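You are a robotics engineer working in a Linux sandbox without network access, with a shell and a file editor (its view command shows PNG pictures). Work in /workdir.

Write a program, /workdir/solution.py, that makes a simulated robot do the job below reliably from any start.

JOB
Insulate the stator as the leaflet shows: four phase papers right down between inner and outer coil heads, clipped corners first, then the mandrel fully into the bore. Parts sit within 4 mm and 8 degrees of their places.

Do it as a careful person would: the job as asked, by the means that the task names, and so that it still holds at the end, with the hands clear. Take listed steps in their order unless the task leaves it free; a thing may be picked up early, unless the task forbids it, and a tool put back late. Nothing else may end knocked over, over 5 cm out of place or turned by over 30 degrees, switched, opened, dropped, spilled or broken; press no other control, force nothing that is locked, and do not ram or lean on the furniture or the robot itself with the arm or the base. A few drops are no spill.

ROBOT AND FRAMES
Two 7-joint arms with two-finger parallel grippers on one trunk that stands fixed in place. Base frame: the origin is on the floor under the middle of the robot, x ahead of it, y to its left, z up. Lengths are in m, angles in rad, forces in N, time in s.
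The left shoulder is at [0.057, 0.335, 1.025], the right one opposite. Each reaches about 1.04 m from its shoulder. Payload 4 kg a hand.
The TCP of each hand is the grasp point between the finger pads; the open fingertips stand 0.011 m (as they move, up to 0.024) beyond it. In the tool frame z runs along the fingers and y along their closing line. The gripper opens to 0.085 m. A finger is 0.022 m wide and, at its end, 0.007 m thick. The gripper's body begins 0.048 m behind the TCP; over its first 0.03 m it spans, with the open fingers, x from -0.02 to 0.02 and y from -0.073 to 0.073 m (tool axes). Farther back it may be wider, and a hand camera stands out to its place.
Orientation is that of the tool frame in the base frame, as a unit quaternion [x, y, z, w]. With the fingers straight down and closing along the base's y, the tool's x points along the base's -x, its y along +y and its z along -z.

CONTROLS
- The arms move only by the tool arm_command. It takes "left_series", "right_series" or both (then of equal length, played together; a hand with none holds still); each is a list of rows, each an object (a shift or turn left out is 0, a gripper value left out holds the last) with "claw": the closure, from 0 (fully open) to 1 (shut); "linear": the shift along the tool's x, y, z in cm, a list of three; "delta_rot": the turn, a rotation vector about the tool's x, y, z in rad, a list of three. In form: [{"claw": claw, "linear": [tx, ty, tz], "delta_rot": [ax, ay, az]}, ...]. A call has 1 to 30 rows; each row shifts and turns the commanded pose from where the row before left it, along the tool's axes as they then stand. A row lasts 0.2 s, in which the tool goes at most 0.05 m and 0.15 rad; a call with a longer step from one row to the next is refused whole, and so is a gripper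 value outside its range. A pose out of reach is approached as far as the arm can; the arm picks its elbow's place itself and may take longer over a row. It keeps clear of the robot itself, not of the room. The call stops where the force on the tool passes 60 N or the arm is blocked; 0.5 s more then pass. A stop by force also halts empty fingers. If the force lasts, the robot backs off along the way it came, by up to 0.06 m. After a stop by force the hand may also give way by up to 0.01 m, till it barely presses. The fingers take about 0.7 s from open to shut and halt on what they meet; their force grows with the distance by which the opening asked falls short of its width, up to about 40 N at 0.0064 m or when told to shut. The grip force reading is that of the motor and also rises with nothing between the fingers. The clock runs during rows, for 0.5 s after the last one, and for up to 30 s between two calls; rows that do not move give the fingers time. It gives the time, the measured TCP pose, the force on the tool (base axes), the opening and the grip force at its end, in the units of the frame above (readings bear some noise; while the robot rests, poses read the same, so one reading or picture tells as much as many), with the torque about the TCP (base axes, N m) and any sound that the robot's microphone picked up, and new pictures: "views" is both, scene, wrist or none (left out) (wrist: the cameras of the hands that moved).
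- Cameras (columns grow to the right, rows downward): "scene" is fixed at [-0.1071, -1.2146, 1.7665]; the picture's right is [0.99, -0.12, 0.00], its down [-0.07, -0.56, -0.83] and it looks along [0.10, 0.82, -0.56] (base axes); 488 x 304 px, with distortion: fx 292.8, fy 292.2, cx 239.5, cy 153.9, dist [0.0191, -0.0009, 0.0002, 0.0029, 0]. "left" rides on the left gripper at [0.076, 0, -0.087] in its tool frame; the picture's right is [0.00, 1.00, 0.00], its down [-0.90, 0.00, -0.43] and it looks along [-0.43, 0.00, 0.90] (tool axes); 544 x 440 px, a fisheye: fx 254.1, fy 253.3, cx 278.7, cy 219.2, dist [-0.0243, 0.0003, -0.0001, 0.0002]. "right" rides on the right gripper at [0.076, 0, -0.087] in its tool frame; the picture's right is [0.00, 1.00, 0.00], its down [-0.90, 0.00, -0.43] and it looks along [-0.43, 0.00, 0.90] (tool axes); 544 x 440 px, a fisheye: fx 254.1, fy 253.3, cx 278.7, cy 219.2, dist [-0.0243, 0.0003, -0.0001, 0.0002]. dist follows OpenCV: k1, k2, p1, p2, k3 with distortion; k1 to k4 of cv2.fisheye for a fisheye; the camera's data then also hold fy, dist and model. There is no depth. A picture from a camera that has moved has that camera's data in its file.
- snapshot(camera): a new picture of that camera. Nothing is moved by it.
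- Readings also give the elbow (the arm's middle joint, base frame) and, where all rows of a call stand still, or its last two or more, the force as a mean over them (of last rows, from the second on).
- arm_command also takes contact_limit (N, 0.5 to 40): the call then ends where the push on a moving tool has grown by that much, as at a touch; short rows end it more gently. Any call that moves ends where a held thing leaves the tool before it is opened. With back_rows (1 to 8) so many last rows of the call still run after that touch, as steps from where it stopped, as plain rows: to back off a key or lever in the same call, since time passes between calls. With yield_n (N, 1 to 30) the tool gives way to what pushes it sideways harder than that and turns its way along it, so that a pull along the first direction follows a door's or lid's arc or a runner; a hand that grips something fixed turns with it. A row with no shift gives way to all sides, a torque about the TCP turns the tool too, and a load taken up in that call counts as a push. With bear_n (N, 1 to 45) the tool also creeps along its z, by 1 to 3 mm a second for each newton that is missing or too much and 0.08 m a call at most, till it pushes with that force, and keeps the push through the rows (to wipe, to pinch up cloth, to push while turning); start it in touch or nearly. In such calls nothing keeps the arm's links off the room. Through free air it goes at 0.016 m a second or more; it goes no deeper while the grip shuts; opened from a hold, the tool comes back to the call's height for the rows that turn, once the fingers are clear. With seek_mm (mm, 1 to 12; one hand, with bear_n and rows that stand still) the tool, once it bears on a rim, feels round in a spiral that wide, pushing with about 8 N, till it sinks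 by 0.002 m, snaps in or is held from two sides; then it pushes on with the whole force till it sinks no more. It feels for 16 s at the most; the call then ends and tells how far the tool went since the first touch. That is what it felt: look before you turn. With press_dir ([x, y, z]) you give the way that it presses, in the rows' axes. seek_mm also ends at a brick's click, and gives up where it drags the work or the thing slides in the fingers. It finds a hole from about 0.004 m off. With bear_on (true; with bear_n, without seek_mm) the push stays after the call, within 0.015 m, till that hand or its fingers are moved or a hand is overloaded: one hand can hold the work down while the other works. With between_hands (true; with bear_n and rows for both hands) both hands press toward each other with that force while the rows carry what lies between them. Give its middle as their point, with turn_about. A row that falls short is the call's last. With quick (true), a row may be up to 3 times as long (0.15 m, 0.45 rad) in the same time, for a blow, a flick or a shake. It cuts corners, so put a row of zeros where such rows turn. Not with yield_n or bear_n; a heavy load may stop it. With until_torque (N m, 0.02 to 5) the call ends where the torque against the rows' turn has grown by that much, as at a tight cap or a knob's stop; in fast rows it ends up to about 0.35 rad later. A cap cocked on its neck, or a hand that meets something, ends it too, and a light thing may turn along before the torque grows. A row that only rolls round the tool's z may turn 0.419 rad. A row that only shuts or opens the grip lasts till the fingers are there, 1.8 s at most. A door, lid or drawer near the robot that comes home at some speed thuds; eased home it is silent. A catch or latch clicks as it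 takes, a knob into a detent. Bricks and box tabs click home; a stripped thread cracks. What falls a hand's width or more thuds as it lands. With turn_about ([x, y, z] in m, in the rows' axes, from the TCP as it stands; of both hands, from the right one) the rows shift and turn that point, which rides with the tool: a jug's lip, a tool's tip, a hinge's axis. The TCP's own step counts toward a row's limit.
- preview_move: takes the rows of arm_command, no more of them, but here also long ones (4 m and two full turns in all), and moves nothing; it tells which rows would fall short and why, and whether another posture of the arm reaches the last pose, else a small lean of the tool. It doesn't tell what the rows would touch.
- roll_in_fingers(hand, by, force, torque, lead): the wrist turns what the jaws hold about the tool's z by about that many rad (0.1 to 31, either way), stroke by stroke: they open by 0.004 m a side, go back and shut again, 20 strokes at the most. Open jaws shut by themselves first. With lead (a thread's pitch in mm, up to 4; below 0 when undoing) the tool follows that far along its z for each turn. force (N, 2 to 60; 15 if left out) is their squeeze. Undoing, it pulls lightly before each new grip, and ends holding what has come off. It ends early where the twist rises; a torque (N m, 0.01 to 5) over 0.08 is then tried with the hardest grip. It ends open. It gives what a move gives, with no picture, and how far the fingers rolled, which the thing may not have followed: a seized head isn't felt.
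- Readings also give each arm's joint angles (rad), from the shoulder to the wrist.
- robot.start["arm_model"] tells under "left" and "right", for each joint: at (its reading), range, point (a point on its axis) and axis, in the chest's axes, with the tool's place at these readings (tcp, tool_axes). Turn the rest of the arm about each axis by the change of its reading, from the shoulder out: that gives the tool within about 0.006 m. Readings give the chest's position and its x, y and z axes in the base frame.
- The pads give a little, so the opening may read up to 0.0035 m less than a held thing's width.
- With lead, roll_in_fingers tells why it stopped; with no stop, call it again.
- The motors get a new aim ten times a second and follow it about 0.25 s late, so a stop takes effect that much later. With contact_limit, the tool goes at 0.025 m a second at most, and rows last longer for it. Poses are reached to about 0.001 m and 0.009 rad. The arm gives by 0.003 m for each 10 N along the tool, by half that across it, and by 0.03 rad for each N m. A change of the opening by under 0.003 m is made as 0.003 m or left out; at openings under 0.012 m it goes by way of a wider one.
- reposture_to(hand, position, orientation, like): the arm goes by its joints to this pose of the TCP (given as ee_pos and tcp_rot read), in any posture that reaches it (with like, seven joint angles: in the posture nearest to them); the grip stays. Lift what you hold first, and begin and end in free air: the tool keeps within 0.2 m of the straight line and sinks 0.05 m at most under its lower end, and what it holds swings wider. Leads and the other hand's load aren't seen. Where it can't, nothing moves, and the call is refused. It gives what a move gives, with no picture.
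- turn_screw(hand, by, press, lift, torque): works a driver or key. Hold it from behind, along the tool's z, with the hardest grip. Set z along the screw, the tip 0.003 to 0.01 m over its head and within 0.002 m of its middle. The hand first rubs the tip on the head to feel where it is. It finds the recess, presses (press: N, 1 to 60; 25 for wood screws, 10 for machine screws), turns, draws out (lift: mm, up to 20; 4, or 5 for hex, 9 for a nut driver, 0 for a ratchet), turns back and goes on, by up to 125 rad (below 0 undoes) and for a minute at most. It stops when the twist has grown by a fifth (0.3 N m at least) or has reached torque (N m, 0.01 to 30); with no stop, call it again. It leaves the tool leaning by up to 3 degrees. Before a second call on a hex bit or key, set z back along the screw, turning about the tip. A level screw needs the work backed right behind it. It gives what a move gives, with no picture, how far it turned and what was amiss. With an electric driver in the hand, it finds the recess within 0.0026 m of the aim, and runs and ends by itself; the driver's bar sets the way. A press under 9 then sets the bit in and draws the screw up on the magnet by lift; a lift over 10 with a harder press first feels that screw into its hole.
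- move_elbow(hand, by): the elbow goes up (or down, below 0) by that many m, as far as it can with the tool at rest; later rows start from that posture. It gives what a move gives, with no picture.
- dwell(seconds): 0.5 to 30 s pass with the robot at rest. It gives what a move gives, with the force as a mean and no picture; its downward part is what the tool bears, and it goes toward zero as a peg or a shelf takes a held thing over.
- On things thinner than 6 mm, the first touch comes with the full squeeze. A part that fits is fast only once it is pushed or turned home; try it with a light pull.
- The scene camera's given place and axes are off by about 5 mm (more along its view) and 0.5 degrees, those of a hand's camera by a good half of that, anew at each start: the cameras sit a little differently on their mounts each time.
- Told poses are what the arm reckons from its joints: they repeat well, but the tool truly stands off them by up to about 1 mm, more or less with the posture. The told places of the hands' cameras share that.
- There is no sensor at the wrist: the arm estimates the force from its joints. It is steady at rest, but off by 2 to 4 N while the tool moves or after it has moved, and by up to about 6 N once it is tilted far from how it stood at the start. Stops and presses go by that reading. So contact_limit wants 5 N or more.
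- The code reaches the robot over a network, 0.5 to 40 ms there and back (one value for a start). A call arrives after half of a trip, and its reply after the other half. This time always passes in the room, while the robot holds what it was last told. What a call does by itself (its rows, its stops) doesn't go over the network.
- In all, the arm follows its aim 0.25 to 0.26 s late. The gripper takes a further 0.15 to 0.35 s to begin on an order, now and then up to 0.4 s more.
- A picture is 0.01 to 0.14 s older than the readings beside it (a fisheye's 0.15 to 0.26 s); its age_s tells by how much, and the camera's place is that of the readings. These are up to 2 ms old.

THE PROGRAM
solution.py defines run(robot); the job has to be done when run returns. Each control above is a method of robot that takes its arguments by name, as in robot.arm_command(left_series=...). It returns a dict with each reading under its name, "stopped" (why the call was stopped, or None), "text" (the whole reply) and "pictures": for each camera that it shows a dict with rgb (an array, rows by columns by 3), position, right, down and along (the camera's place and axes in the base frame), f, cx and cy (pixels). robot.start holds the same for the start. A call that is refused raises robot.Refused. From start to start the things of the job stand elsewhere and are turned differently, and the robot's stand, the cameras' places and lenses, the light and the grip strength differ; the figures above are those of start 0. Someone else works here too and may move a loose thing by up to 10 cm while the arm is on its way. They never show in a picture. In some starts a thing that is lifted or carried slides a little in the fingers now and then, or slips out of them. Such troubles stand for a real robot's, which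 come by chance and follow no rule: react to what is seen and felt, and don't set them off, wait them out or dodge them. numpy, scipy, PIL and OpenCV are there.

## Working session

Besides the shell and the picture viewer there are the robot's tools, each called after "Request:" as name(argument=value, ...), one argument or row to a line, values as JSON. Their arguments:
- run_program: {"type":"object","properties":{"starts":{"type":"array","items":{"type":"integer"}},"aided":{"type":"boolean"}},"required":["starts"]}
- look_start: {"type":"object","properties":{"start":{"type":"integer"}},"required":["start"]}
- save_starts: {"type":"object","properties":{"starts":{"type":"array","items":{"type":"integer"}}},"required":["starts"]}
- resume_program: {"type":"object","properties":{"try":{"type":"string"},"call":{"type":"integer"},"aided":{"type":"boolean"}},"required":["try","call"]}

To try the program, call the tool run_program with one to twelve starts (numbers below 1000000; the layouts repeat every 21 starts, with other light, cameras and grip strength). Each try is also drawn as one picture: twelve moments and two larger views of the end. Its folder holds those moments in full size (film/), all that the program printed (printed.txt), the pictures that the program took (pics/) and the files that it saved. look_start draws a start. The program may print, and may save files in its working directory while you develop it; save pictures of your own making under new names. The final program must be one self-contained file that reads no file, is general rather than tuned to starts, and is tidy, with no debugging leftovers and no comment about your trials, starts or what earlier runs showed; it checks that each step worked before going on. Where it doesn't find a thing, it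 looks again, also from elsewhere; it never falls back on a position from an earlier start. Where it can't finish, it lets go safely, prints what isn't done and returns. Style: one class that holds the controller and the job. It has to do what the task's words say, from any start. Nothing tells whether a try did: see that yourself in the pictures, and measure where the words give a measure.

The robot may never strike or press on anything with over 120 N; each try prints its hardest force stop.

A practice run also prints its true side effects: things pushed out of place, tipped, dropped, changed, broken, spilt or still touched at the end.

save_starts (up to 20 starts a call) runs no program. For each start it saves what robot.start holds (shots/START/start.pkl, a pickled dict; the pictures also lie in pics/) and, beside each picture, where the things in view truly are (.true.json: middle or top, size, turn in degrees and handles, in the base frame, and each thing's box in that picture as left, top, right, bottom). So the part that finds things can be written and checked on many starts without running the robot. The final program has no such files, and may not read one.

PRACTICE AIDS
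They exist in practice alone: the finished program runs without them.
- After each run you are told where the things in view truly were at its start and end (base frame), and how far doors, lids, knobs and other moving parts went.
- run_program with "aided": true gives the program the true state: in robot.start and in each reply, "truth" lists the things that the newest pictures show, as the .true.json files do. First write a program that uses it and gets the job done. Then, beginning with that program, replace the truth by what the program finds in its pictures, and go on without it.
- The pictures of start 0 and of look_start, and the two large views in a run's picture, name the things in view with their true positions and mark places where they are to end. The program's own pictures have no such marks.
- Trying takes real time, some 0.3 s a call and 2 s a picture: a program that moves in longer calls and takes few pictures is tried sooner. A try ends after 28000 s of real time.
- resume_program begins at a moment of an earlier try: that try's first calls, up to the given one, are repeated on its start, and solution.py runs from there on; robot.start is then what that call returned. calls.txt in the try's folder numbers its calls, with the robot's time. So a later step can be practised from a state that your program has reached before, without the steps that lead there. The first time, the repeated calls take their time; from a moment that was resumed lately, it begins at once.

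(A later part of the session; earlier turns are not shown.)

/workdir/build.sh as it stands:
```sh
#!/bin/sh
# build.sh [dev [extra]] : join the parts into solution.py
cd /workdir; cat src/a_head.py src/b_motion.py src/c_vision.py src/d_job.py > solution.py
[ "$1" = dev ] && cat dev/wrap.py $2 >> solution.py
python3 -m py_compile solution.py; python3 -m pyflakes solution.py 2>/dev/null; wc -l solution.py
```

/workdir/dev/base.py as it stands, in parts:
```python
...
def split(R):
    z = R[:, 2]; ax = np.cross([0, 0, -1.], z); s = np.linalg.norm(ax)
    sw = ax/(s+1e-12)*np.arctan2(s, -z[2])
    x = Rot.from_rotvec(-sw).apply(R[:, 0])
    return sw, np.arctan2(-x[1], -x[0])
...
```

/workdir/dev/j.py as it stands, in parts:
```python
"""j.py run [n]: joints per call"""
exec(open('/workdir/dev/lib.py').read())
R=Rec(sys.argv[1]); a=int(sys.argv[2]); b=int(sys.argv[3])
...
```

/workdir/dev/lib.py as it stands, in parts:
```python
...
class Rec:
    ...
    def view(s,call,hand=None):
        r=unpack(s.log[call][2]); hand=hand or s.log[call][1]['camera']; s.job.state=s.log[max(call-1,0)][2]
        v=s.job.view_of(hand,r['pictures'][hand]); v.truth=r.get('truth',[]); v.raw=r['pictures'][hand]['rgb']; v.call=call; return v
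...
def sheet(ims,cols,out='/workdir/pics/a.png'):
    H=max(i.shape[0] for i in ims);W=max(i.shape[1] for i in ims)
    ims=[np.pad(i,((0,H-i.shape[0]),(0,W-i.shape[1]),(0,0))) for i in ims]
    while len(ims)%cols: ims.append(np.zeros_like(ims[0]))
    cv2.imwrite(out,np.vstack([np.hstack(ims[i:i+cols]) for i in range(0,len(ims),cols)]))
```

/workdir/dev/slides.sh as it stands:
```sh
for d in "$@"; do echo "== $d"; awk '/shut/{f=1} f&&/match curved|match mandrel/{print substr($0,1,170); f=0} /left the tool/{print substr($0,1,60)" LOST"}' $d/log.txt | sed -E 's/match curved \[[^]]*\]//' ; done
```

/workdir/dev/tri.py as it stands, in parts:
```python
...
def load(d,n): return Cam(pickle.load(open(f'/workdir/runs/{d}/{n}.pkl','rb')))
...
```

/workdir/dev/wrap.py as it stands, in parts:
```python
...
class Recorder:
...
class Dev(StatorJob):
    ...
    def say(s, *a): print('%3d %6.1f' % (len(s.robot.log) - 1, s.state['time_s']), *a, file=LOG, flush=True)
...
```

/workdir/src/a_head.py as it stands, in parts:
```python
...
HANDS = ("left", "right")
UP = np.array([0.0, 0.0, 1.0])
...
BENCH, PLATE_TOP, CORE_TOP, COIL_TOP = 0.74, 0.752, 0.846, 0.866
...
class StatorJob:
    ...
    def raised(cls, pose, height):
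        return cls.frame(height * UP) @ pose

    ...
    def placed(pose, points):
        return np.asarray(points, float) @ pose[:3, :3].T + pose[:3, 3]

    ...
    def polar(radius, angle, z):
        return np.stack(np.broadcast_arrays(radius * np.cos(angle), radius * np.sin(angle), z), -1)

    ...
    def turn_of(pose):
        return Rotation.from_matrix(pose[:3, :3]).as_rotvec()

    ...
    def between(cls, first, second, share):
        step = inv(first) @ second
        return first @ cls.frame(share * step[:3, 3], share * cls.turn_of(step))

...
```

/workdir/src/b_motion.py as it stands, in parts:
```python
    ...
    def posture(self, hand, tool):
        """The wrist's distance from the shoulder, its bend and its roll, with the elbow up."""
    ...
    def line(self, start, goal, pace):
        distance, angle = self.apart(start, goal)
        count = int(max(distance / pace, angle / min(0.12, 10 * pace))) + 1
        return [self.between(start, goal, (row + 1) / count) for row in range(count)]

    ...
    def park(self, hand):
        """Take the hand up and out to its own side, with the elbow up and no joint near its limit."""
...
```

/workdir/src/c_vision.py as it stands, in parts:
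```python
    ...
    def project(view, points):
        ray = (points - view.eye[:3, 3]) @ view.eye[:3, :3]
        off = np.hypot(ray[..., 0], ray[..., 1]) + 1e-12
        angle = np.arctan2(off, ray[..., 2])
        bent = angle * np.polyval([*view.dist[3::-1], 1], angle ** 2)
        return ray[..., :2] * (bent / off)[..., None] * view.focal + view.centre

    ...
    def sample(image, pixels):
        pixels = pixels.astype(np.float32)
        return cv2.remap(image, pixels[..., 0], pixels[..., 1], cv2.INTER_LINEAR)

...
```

```bash
cd /workdir && cat > dev/t7.py <<'E'
exec(open('/workdir/dev/lib.py').read())
import ast
cases=[]
for d in sorted(glob.glob('/workdir/runs/017*')):
    R=Rec(d); L=open(d+'/log.txt').read().splitlines()
    for i,l in enumerate(L):
        if 'DROP' in l:
            c=int(l.split()[0]); T=ast.literal_eval(l[l.index('[('):l.rindex(')]')+2])
            sh=[k for k in R.shots if k>=c][:3]
            cases.append((d,sh,T))
pickle.dump(cases,open('/workdir/dev/drops.pkl','wb'))
ims=[]
for n,(d,sh,T) in enumerate(cases):
    R=Rec(d)
    for k in sh[1:]:
        v=R.view(k); p=R.job.project(v,np.array(T[0][0])).astype(int)
        im=np.pad(v.raw[...,::-1],((60,60),(60,60),(0,0)))[p[1]:p[1]+120,p[0]:p[0]+120]
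        im=cv2.resize(im,None,fx=1.5,fy=1.5,interpolation=cv2.INTER_CUBIC); cv2.putText(im,str(n),(4,14),0,0.5,(0,255,255),1); ims.append(im)
sheet(ims,8)
E
python3 dev/t7.py; grep -v "stator\|spot" runs/017_start11/log.txt | sed -n '14,34p' | cut -c1-260
```

```text
  5   22.5 match curved [0.5718 0.2194 0.77  ] yaw 10.0 tilt 0.0 c 74 l 0.91 moved [ 3.  -0.9  0. ] [ 0.   0.  -1.1] TRUE-est [4.2 9.6 0. ] 11.0 0
  5   22.5 match curved [0.6108 0.2272 0.77  ] yaw 10.7 tilt 0.0 c 69 l 0.85 moved [ 2.8 -0.6  0. ] [ 0.   0.  -0.4] TRUE-est [4.2 8.8 0. ] 11.0 0
  5   22.5 match curved [0.6498 0.2348 0.77  ] yaw 10.7 tilt 0.0 c 69 l 0.85 moved [ 2.4 -0.7  0. ] [ 0.   0.  -0.4] TRUE-est [4.2 9.2 0. ] 11.0 0
  5   22.5 match curved [0.6891 0.2427 0.77  ] yaw 10.7 tilt 0.0 c 53 l 0.81 moved [ 2.6 -0.6  0. ] [ 0.   0.  -0.4] TRUE-est [4.9 8.3 0. ] 11.0 0
  5   22.5 match curved [0.6876 0.2432 0.77  ] yaw -169.0 tilt 0.0 c 38 l 0.55 moved [-3.6 -0.3  0. ] [ 0.   0.  -0.1] TRUE-est [6.4 7.8 0. ] 11.0 0
  5   22.5 match curved [0.6486 0.2361 0.77  ] yaw -169.0 tilt 0.0 c 51 l 0.63 moved [-3.9 -0.8  0. ] [ 0.   0.  -0.1] TRUE-est [5.4 7.9 0. ] 11.0 0
  5   22.5 match curved [0.6094 0.2285 0.77  ] yaw -169.0 tilt 0.0 c 47 l 0.60 moved [-4.  -0.9  0. ] [ 0.   0.  -0.1] TRUE-est [5.6 7.5 0. ] 11.0 0
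  5   22.5 match curved [0.5706 0.2207 0.77  ] yaw -169.0 tilt 0.0 c 48 l 0.61 moved [-4.4 -0.7  0. ] [ 0.   0.  -0.1] TRUE-est [5.4 8.3 0. ] 11.0 0
  5   22.5 match curved [ 1.0398 -0.0708  0.77  ] yaw 4.2 tilt 0.0 c 39 l 0.68 moved [-0.5 -0.4  0. ] [ 0.  0. -0.] TRUE-est [-345.8  321.8    0. ] 11.0 0
  5   22.5 match curved [ 1.0379 -0.0706  0.77  ] yaw -175.7 tilt 0.0 c 37 l 0.67 moved [-0.1  0.1  0. ] [0.  0.  0.1] TRUE-est [-343.9  321.6    0. ] 11.0 0
  5   22.5 match mandrel [ 0.6111 -0.1124  0.7935] yaw 0.0 tilt 0.0 c 40 l 0.82 moved [ 17.1 -29.4   0. ] [0. 0. 0.] TRUE-est [ 0.9 -1.6 -0.5] -101.0 0
  6   29.1 play left 22  ok [0.698 0.151 0.963] err [-0.4 -0.3 -0.8] 0.005 [0.6, 1.5, -0.3] 0.0852 [ 0.67  1.37 -1.44] [ 0.   0.9 -0.3  0.8 -0.1  1.4  1.3] 
  9   33.6 play left 15  ok [0.635 0.114 0.963] err [ 0.1 -0.3  0.2] 0.005 [0.9, 2.5, 1.8] 0.0852 [0.55 0.79 0.  ] [ 0.4  0.6  0.1  1.4 -0.1  0.8  0.1] 
 12   38.1 play left 15  ok [0.646 0.02  0.955] err [-0.4 -0.4 -0.2] 0.004 [-1.1, -0.6, 0.6] 0.0852 [0.66 1.32 1.53] [ 0.9  0.9  0.6  0.9 -0.   1.3 -1.3] 
 15   42.4 play left 13  ok [0.542 0.254 0.963] err [-1.  -0.2  0.2] 0.003 [1.8, 1.8, -0.3] 0.0852 [ 0.47  0.77 -0.  ] [ 0.3  0.3  0.2  1.8 -0.1  0.8  0.1] 
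 17   43.4 match holder [0.6309 0.2407 0.752 ] yaw 11.0 tilt 0.0 c 54 l 0.95 moved [ 0.5 -0.1  0. ] [ 0.  0. -1.] TRUE-est [ 2.1 -0.7  0. ] 11.0 0
 17   43.4 match curved [0.5737 0.2296 0.77  ] yaw 11.5 tilt 0.0 c 60 l 0.92 moved [0.6 0.  0. ] [0.  0.  0.5] TRUE-est [ 2.3 -0.6  0. ] 11.0 0
 17   43.4 match curved [0.6133 0.2367 0.77  ] yaw 10.2 tilt 0.0 c 67 l 0.95 moved [ 0.8 -0.6  0. ] [ 0.   0.  -0.8] TRUE-est [ 1.7 -0.7  0. ] 11.0 0
 17   43.4 match curved [0.6521 0.2445 0.77  ] yaw 10.7 tilt 0.0 c 63 l 0.95 moved [ 0.3 -0.3  0. ] [ 0.   0.  -0.3] TRUE-est [ 1.9 -0.5  0. ] 11.0 0
 17   43.4 match curved [0.691  0.2519 0.77  ] yaw 10.9 tilt 0.0 c 68 l 0.95 moved [-0.1 -0.4  0. ] [ 0.  0. -0.] TRUE-est [ 3.  -0.9  0. ] 11.0 0
 17   43.4 match curved [0.3132 0.2364 0.77  ] yaw -134.8 tilt 0.0 c 3 l 0.56 moved [-2.3 -3.3  0. ] [0.  0.  1.1] TRUE-est [262.8  -7.4   0. ] 11.0 0
```

View /workdir/pics/a.png

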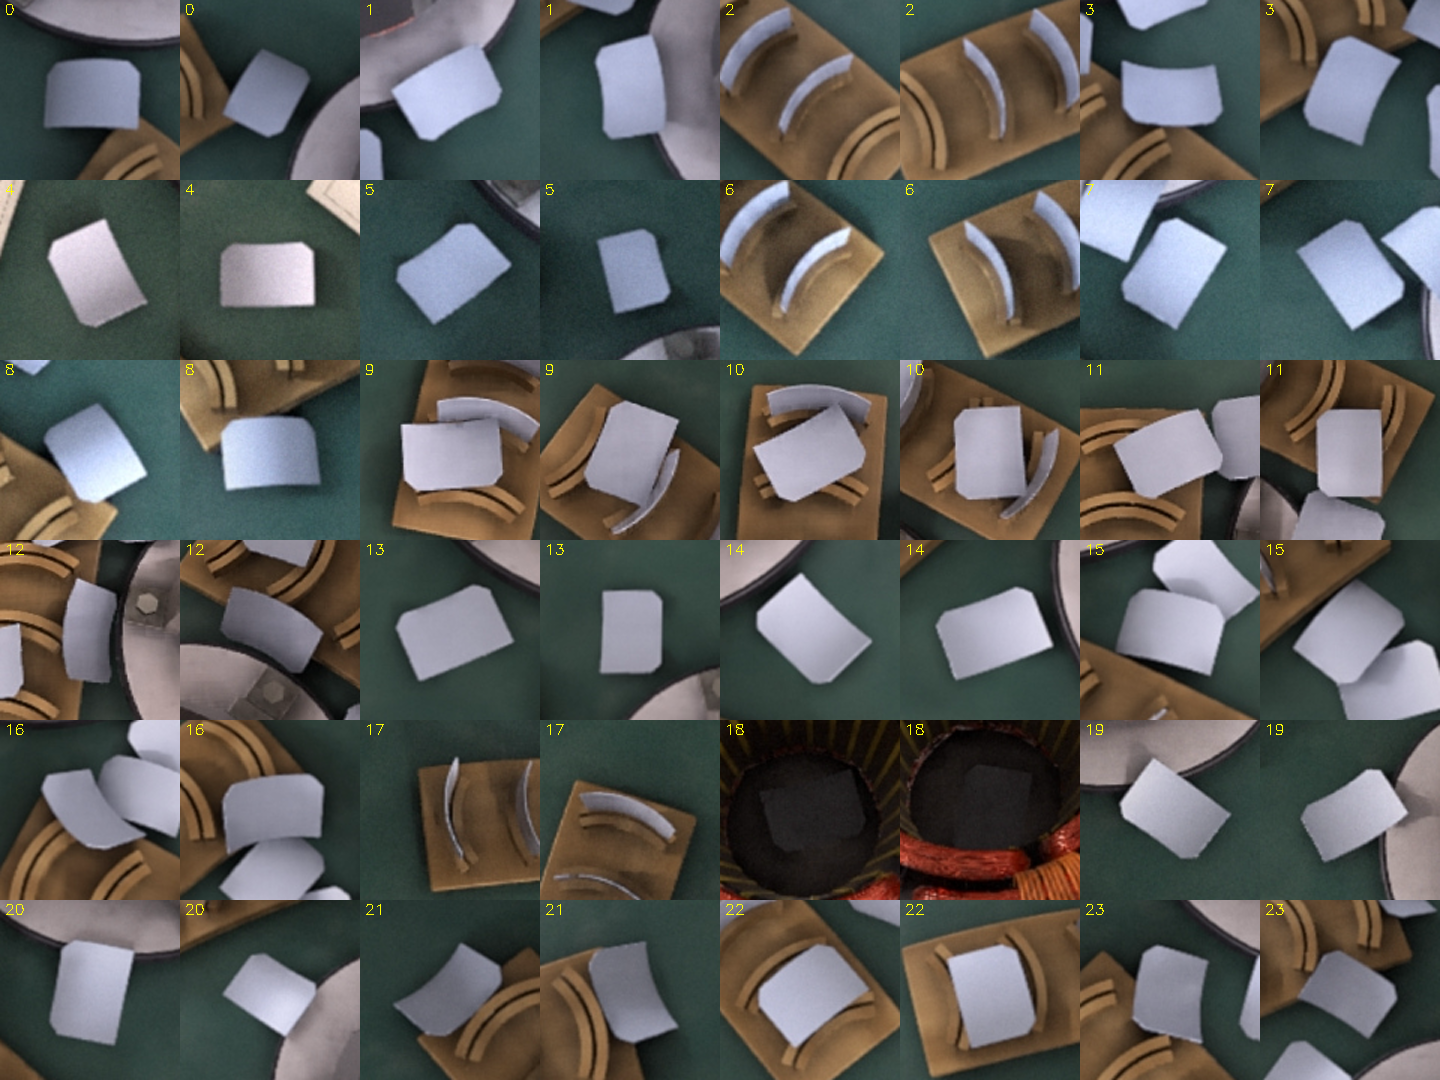

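```bash
cd /workdir && cat > dev/t8.py <<'E'
exec(open('/workdir/dev/lib.py').read())
ims=[]
for name in sys.argv[1:]:
    R=Rec(name); j=R.job
    st=np.arange(-0.45,0.45,0.002)
    u,v=np.meshgrid(-st[40:400],-st,indexing='ij')
    P=j.placed(j.stator,np.stack([u,v,np.full_like(u,BENCH)],-1))
    best=np.zeros(u.shape); out=np.zeros(u.shape+(3,),np.float32)
    for k in R.shots:
        if R.log[k][2][R.log[k][1]['camera']+'_width']<0.05: continue
        w=R.view(k); px=j.project(w,P); c=j.sample(w.clear,px)*(w.eye[2,3]-BENCH)/norm(P-w.eye[:3,3],axis=-1)
        m=c>best; best[m]=c[m]; out[m]=j.sample(w.rgb,px)[m]
    im=np.ascontiguousarray(out[...,::-1]).astype(np.uint8)
    for x in (-0.2,-0.25): r=int(np.argmin(abs(u[:,0]-x))); im[r,::6]=(0,255,255)
    cv2.putText(im,name+str(j.belief[:3].round(2)),(4,14),0,0.45,(0,255,255),1); ims.append(im)
sheet(ims,3)
E
python3 dev/t8.py 016_start27 016_start28 016_start37 012_start13 012_start15 016_start19
```

```text
Traceback (most recent call last):
  File "/workdir/dev/t8.py", line 10, in <module>
    if R.log[k][2][R.log[k][1]['camera']+'_width']<0.05: continue
       ~~~~~~~~~~~^^^^^^^^^^^^^^^^^^^^^^^^^^^^^^^^
KeyError: 'left_width'
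```

View /workdir/pics/a.png

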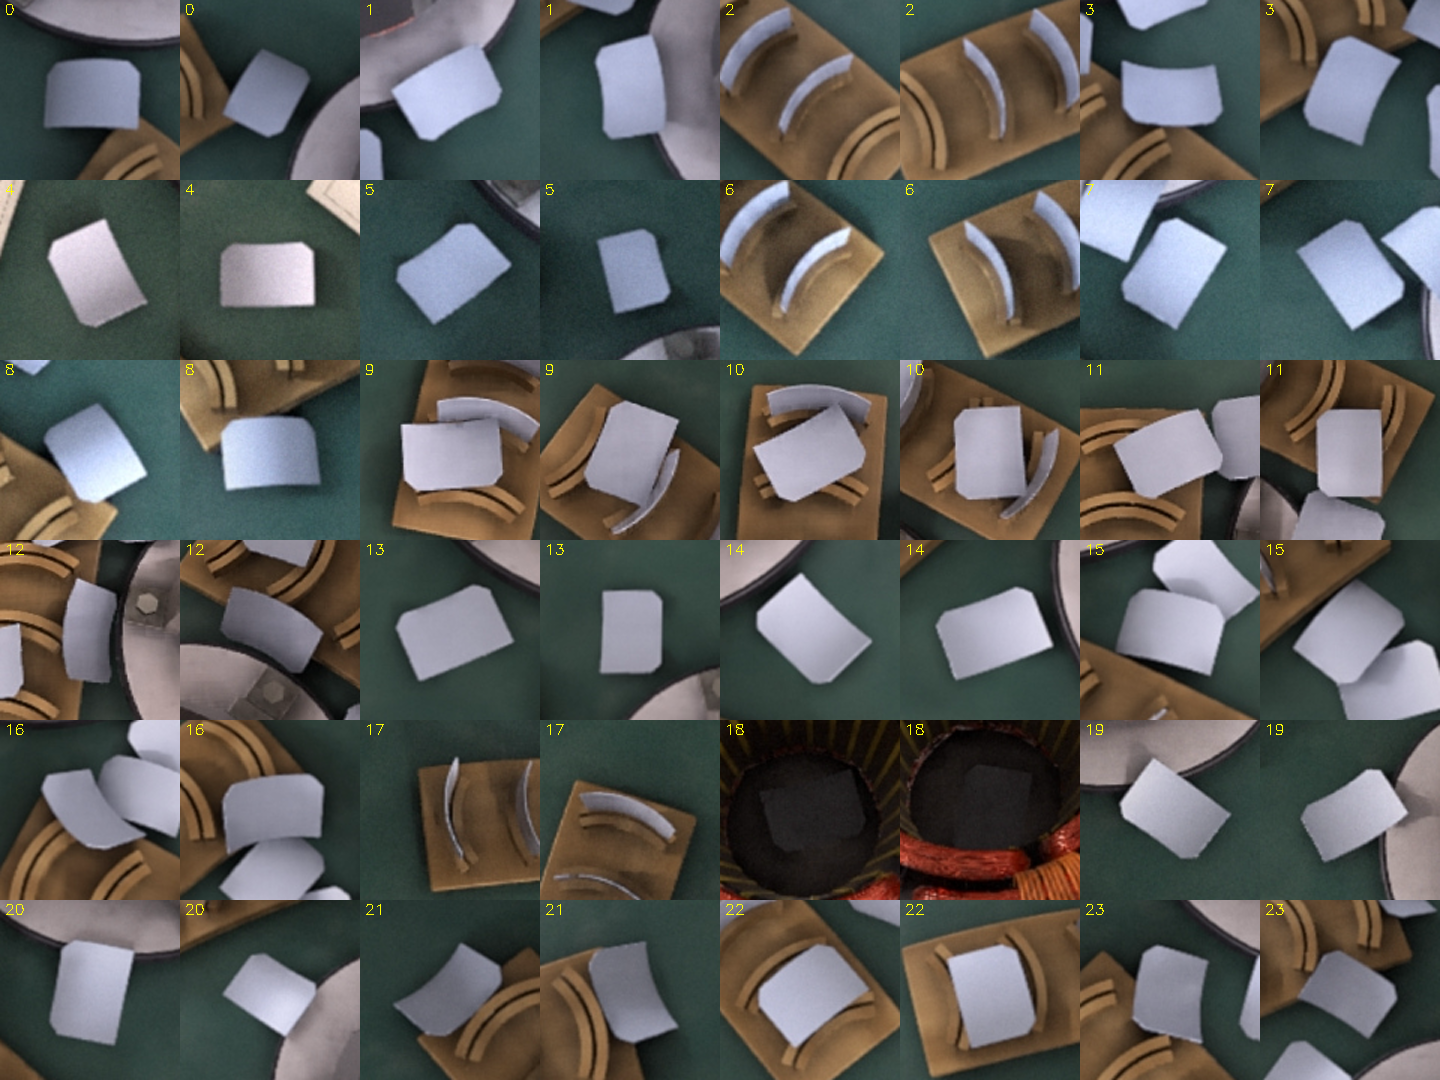

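```bash
cd /workdir && sed -i "s/if R.log\[k\]\[2\]\[R/if R.log[k-1][2][R/" dev/t8.py && python3 dev/t8.py 016_start27 016_start28 016_start37 012_start13 012_start15 016_start19 && echo ok
```

```text
ok
```

View /workdir/pics/a.png

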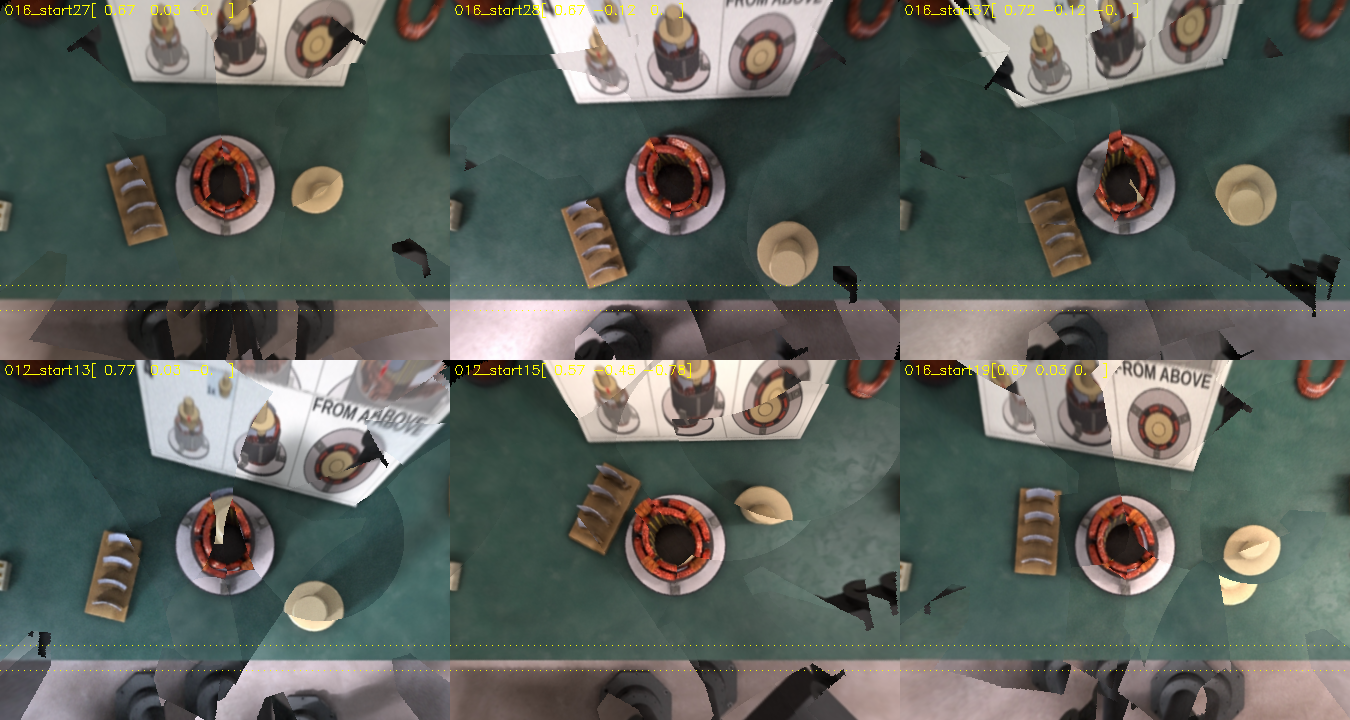

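```bash
cd /workdir && cat > dev/x_edge.py <<'E'

def run(robot):
    rec = Recorder(robot); s = Dev(rec); s.fits = []
    for hand in HANDS: s.park(hand)
    hand = 'left'; first = True
    for edge in (0.39, 0.44, 0.54):
        for y in (-0.2, -0.05, 0.1, 0.25, 0.4):
            out = []
            for az in (-65, -45, -25, 0, 25, 45, 65):
                a = np.radians(az); z = np.array([np.cos(a), np.sin(a), 0]); x = np.cross(UP, z) * (1 if az > 0 else -1)
                tool = np.eye(4); tool[:3, :3] = np.transpose([x, np.cross(z, x), z]); tool[:3, 3] = np.array([edge, y, 0.745]) - 0.025 * z
                over = s.raised(tool, 0.15)
                path = s.line(s.aim[hand], over, 0.06); path = [s.between(s.aim[hand], over, k / 24) for k in range(1, 25)] + s.line(over, tool, 0.04)
                steps = [inv(p) @ q for p, q in zip([s.aim[hand]] + path, path)]
                rows = [{"linear": (100 * st[:3, 3]).tolist(), "delta_rot": s.turn_of(st).tolist()} for st in steps]
                r = robot.preview_move(left_series=rows)
                if first: print(r); first = False
                s.say(edge, y, az, np.round(s.posture(hand, tool), 2), r['text'][:330].replace('\n', ' | '))
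E
./build.sh dev dev/x_edge.py
```

```text
999 solution.py
```

Request:
run_program(
  starts=[0],
  aided=true,
)

```text
start 0: the program ran to its end; ended at 21 s after 109 calls; force stops 0; side effects: none; picture: runs/018_start0/film.png
truly, at the start (base frame, m): curved phase paper middle [0.528, 0.207, 0.77], turned -24.0 degrees; curved phase paper middle [0.565, 0.191, 0.77], turned -24.0 degrees; curved phase paper middle [0.601, 0.174, 0.77], turned -24.0 degrees; curved phase paper middle [0.638, 0.158, 0.77], turned -24.0 degrees; short stepped mandrel middle [0.641, -0.29, 0.793], turned 126.0 degrees; phase paper holder middle [0.582, 0.183, 0.752], turned -24.0 degrees
truly, at the end (base frame, m): curved phase paper middle [0.528, 0.207, 0.77], turned -24.0 degrees; curved phase paper middle [0.565, 0.191, 0.77], turned -24.0 degrees; curved phase paper middle [0.601, 0.174, 0.77], turned -24.0 degrees; curved phase paper middle [0.638, 0.158, 0.77], turned -24.0 degrees; short stepped mandrel middle [0.641, -0.29, 0.793], turned 126.0 degrees; ball bearing middle [0.56, -0.49, 0.744], turned -90.0 degrees; ball bearing middle [0.56, -0.56, 0.744], turned -90.0 degrees; cream terminal board middle [0.61, 0.43, 0.751], turned -10.0 degrees; brown spares mailer right front ear middle [0.516, 0.62, 0.741], turned to -0.0 degrees (shut 90.0, open 0.0); preload washer middle [0.56, -0.64, 0.759], turned -90.0 degrees; brown spares mailer right inner wall middle [0.6, 0.548, 0.741], turned to 0.0 degrees (shut 90.0, open 0.0)
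truly, parts that move: brown spares mailer right front ear turns from 90 (shut) to 0 (open) degrees: -0 at the start, -0 to -0 on the way, -0 at the end; brown spares mailer right inner wall turns from 90 (shut) to 0 (open) degrees: 0 at the start, 0 to 0 on the way, 0 at the end
{'stopped': None, 'text': 'left hand would fall short: row 11, 12, 13, 14, 15, 16, 17, 18, 19, 20, 21, 22, 23, 24, 27 (row 11: joint 4 at its end (1 is at the shoulder); short by 0.008 m and 0.035 rad; another posture of the arm reaches the last pose)', 'left hand would fall short': 'row 11, 12, 13, 14, 15, 16, 17, 18, 19, 20, 21, 22, 23, 24, 27 (row 11: joint 4 at its end (1 is at the shoulder); short by 0.008 m and 0.035 rad; another posture of the arm reaches the last pose)', 'truth': [{'name': 'curved phase paper', 'centre': [0.528, 0.207, 0.77], 'size': [0.008, 0.051, 0.036], 'yaw': -24.0, 'tilt': 0, 'foot_top_z': [0.752, 0.788]}, {'name': 'curved phase paper', 'centre': [0.565, 0.191, 0.77], 'size': [0.008, 0.051, 0.036], 'yaw': -24.0, 'tilt': 0, 'foot_top_z': [0.752, 0.788]}, {'name': 'curved phase paper', 'centre': [0.601, 0.174, 0.77], 'size': [0.008, 0.051, 0.036], 'yaw': -24.0, 'tilt': 0, 'foot_top_z': [0.752, 0.788]}, {'name': 'curved phase paper', 'centre': [0.638, 0.158, 0.77], 'size': [0.008, 0.051, 0.036], 'yaw': -24.0, 'tilt': 0, 'foot_top_z': [0.752, 0.788]}, {'name': 'short stepped mandrel', 'centre': [0.641, -0.29, 0.793], 'size': [0.092, 0.092, 0.107], 'yaw': 126.0, 'tilt': 0, 'foot_top_z': [0.74, 0.847]}, {'name': 'ball bearing', 'centre': [0.56, -0.49, 0.744], 'size': [0.03, 0.03, 0.009], 'yaw': -90.0, 'tilt': 0, 'foot_top_z': [0.74, 0.749]}, {'name': 'ball bearing', 'centre': [0.56, -0.56, 0.744], 'size': [0.03, 0.03, 0.009], 'yaw': -90.0, 'tilt': 0, 'foot_top_z': [0.74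, 0.749]}, {'name': 'cream terminal board', 'centre': [0.61, 0.43, 0.751], 'size': [0.056, 0.036, 0.023], 'yaw': -10.0, 'tilt': 0, 'foot_top_z': [0.74, 0.763]}, {'name': 'brown spares mailer right front ear', 'centre': [0.516, 0.62, 0.741], 'handles': [[0.52, 0.6, 0.741]], 'moves': 'turns', 'axis': [-1.0, 0.0, 0.0], 'pivot': [0.514, 0.645, 0.741], 'now': -0.0, 'shut_open': [90.0, 0.0]}, {'name': 'preload washer', 'centre': [0.56, -0.64, 0.759], 'size': [0.029, 0.028, 0.002], 'yaw': -90.0, 'tilt': 0, 'foot_top_z': [0.758, 0.76]}, {'name': 'brown spares mailer right inner wall', 'centre': [0.6, 0.548, 0.741], 'handles': [[0.6, 0.527, 0.741]], 'moves': 'turns', 'axis': [-1.0, 0.0, 0.0], 'pivot': [0.6, 0.577, 0.741], 'now': 0.0, 'shut_open': [90.0, 0.0]}], 'pictures': {}}
```

```bash
cd /workdir && grep " 0.44 0.1 " runs/018_start0/log.txt | cut -c1-420
```

```text
  4   16.6 0.44 0.1 -65 [0.38 1.66 1.01] left hand would fall short: row 10, 11, 12, 13, 14, 15, 16, 17, 18, 19, 20, 21, 22, 23, 24, 25, 26, 27, 28 (row 10: joint 4 at its end (1 is at the shoulder); short by 0.007 m and 0.052 rad; another posture of the arm reaches the last pose)
  4   16.6 0.44 0.1 -45 [0.32 2.19 0.75] left hand would fall short: row 11, 12, 13, 14, 15, 16, 17, 18, 19, 20, 21, 22, 23, 24, 25, 26, 27, 28 (row 11: joint 4 at its end (1 is at the shoulder); short by 0.009 m and 0.07 rad; another posture of the arm reaches the last pose)
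  4   16.6 0.44 0.1 -25 [0.31 2.5  2.23] left hand would fall short: row 13, 14, 15, 16, 17, 18, 19, 20, 21, 22, 23, 24, 26, 28 (row 13: joint 4 at its end (1 is at the shoulder); short by 0.017 m and 0.105 rad; no clear posture reaches the last pose from here; it does with the tool turned by [0.07, 0.175, -0.192] rad about the base axes)
  4   16.6 0.44 0.1 0 [0.37 1.69 2.18] left hand would fall short: row 27, 28 (row 27: the arm would meet the robot's body; short by 0.009 m and 0.0 rad; no clear posture reaches the last pose from here; it does with the tool turned by [0.0, 0.192, -0.192] rad about the base axes)
  4   16.6 0.44 0.1 25 [ 0.48  1.55 -1.46] left hand would fall short: row 12, 13, 14, 15, 16, 17, 18, 19, 20, 21, 22, 23, 24, 25, 26, 27, 28 (row 12: joint 4 at its end (1 is at the shoulder); short by 0.01 m and 0.052 rad; no clear posture reaches the last pose from here; it does with the tool turned by [-0.105, 0.244, 0.0] rad about the base axes)
  4   16.6 0.44 0.1 45 [ 0.57  1.68 -1.78] left hand would fall short: row 13, 15, 17, 28 (row 13: joint 4 at its end (1 is at the shoulder); short by 0.009 m and 0.052 rad; no clear posture reaches the last pose from here; it does with the tool turned by [-0.192, 0.192, 0.0] rad about the base axes)
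  4   16.6 0.44 0.1 65 [ 0.65  1.93 -2.02] left hand would fall short: row 17, 18, 19, 20, 21, 22, 23, 24, 25, 26, 27, 28 (row 17: the arm would meet the robot's body; short by 0.013 m and 0.07 rad; another posture of the arm reaches the last pose)
```

```bash
cd /workdir && cat > dev/t9.py <<'E'
exec(open('/workdir/dev/lib.py').read())
cases=pickle.load(open('/workdir/dev/drops.pkl','rb'))
for n,(d,sh,T) in enumerate(cases):
    if n in (2,6,17,18) or n%2: continue
    R=Rec(d); j=R.job; v=R.view(sh[0])
    col=lambda P: np.median(j.sample(v.rgb,j.project(v,np.array(P))[None])[0],0)
    c=np.array(T[0][0]); p=col(c+j.polar(0.006,np.arange(6.),0))
    a=np.arctan2(*(v.eye[1::-1,3]-j.belief[1::-1]))+np.linspace(-1,1,15)
    pl=col(j.placed(np.eye(4),j.polar(0.085,a,PLATE_TOP))+np.r_[j.belief[:2],0]); b=col(j.polar(0.3,np.linspace(0.8,2.2,15),BENCH)+np.r_[j.belief[:2],0])
    f=lambda x:'%s b/r %.2f g/r %.2f'%(x.round().astype(int),x[2]/x[0],x[1]/x[0])
    print(n,'paper',f(p),'| plate',f(pl),'| bench',f(b))
E
python3 dev/t9.py
```

```text
0 paper [122 128 151] b/r 1.24 g/r 1.05 | plate [147 141 152] b/r 1.03 g/r 0.96 | bench [49 71 70] b/r 1.41 g/r 1.43
4 paper [190 181 196] b/r 1.03 g/r 0.95 | plate [174 151 148] b/r 0.85 g/r 0.87 | bench [62 79 70] b/r 1.13 g/r 1.26
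8 paper [173 187 223] b/r 1.28 g/r 1.08 | plate [183 185 208] b/r 1.14 g/r 1.01 | bench [50 77 76] b/r 1.52 g/r 1.53
10 paper [184 180 199] b/r 1.08 g/r 0.98 | plate [163 132 128] b/r 0.79 g/r 0.81 | bench [59 72 65] b/r 1.10 g/r 1.21
12 paper [122 119 133] b/r 1.09 g/r 0.98 | plate [180 161 160] b/r 0.89 g/r 0.89 | bench [59 77 68] b/r 1.16 g/r 1.30
14 paper [176 174 193] b/r 1.10 g/r 0.99 | plate [168 152 153] b/r 0.91 g/r 0.90 | bench [54 75 66] b/r 1.23 g/r 1.39
16 paper [150 150 168] b/r 1.12 g/r 1.00 | plate [176 160 161] b/r 0.91 g/r 0.91 | bench [55 77 69] b/r 1.25 g/r 1.39
20 paper [190 191 212] b/r 1.12 g/r 1.00 | plate [165 151 153] b/r 0.93 g/r 0.92 | bench [53 76 68] b/r 1.28 g/r 1.43
22 paper [171 171 190] b/r 1.11 g/r 1.00 | plate [151 138 140] b/r 0.93 g/r 0.92 | bench [48 70 64] b/r 1.34 g/r 1.46
```

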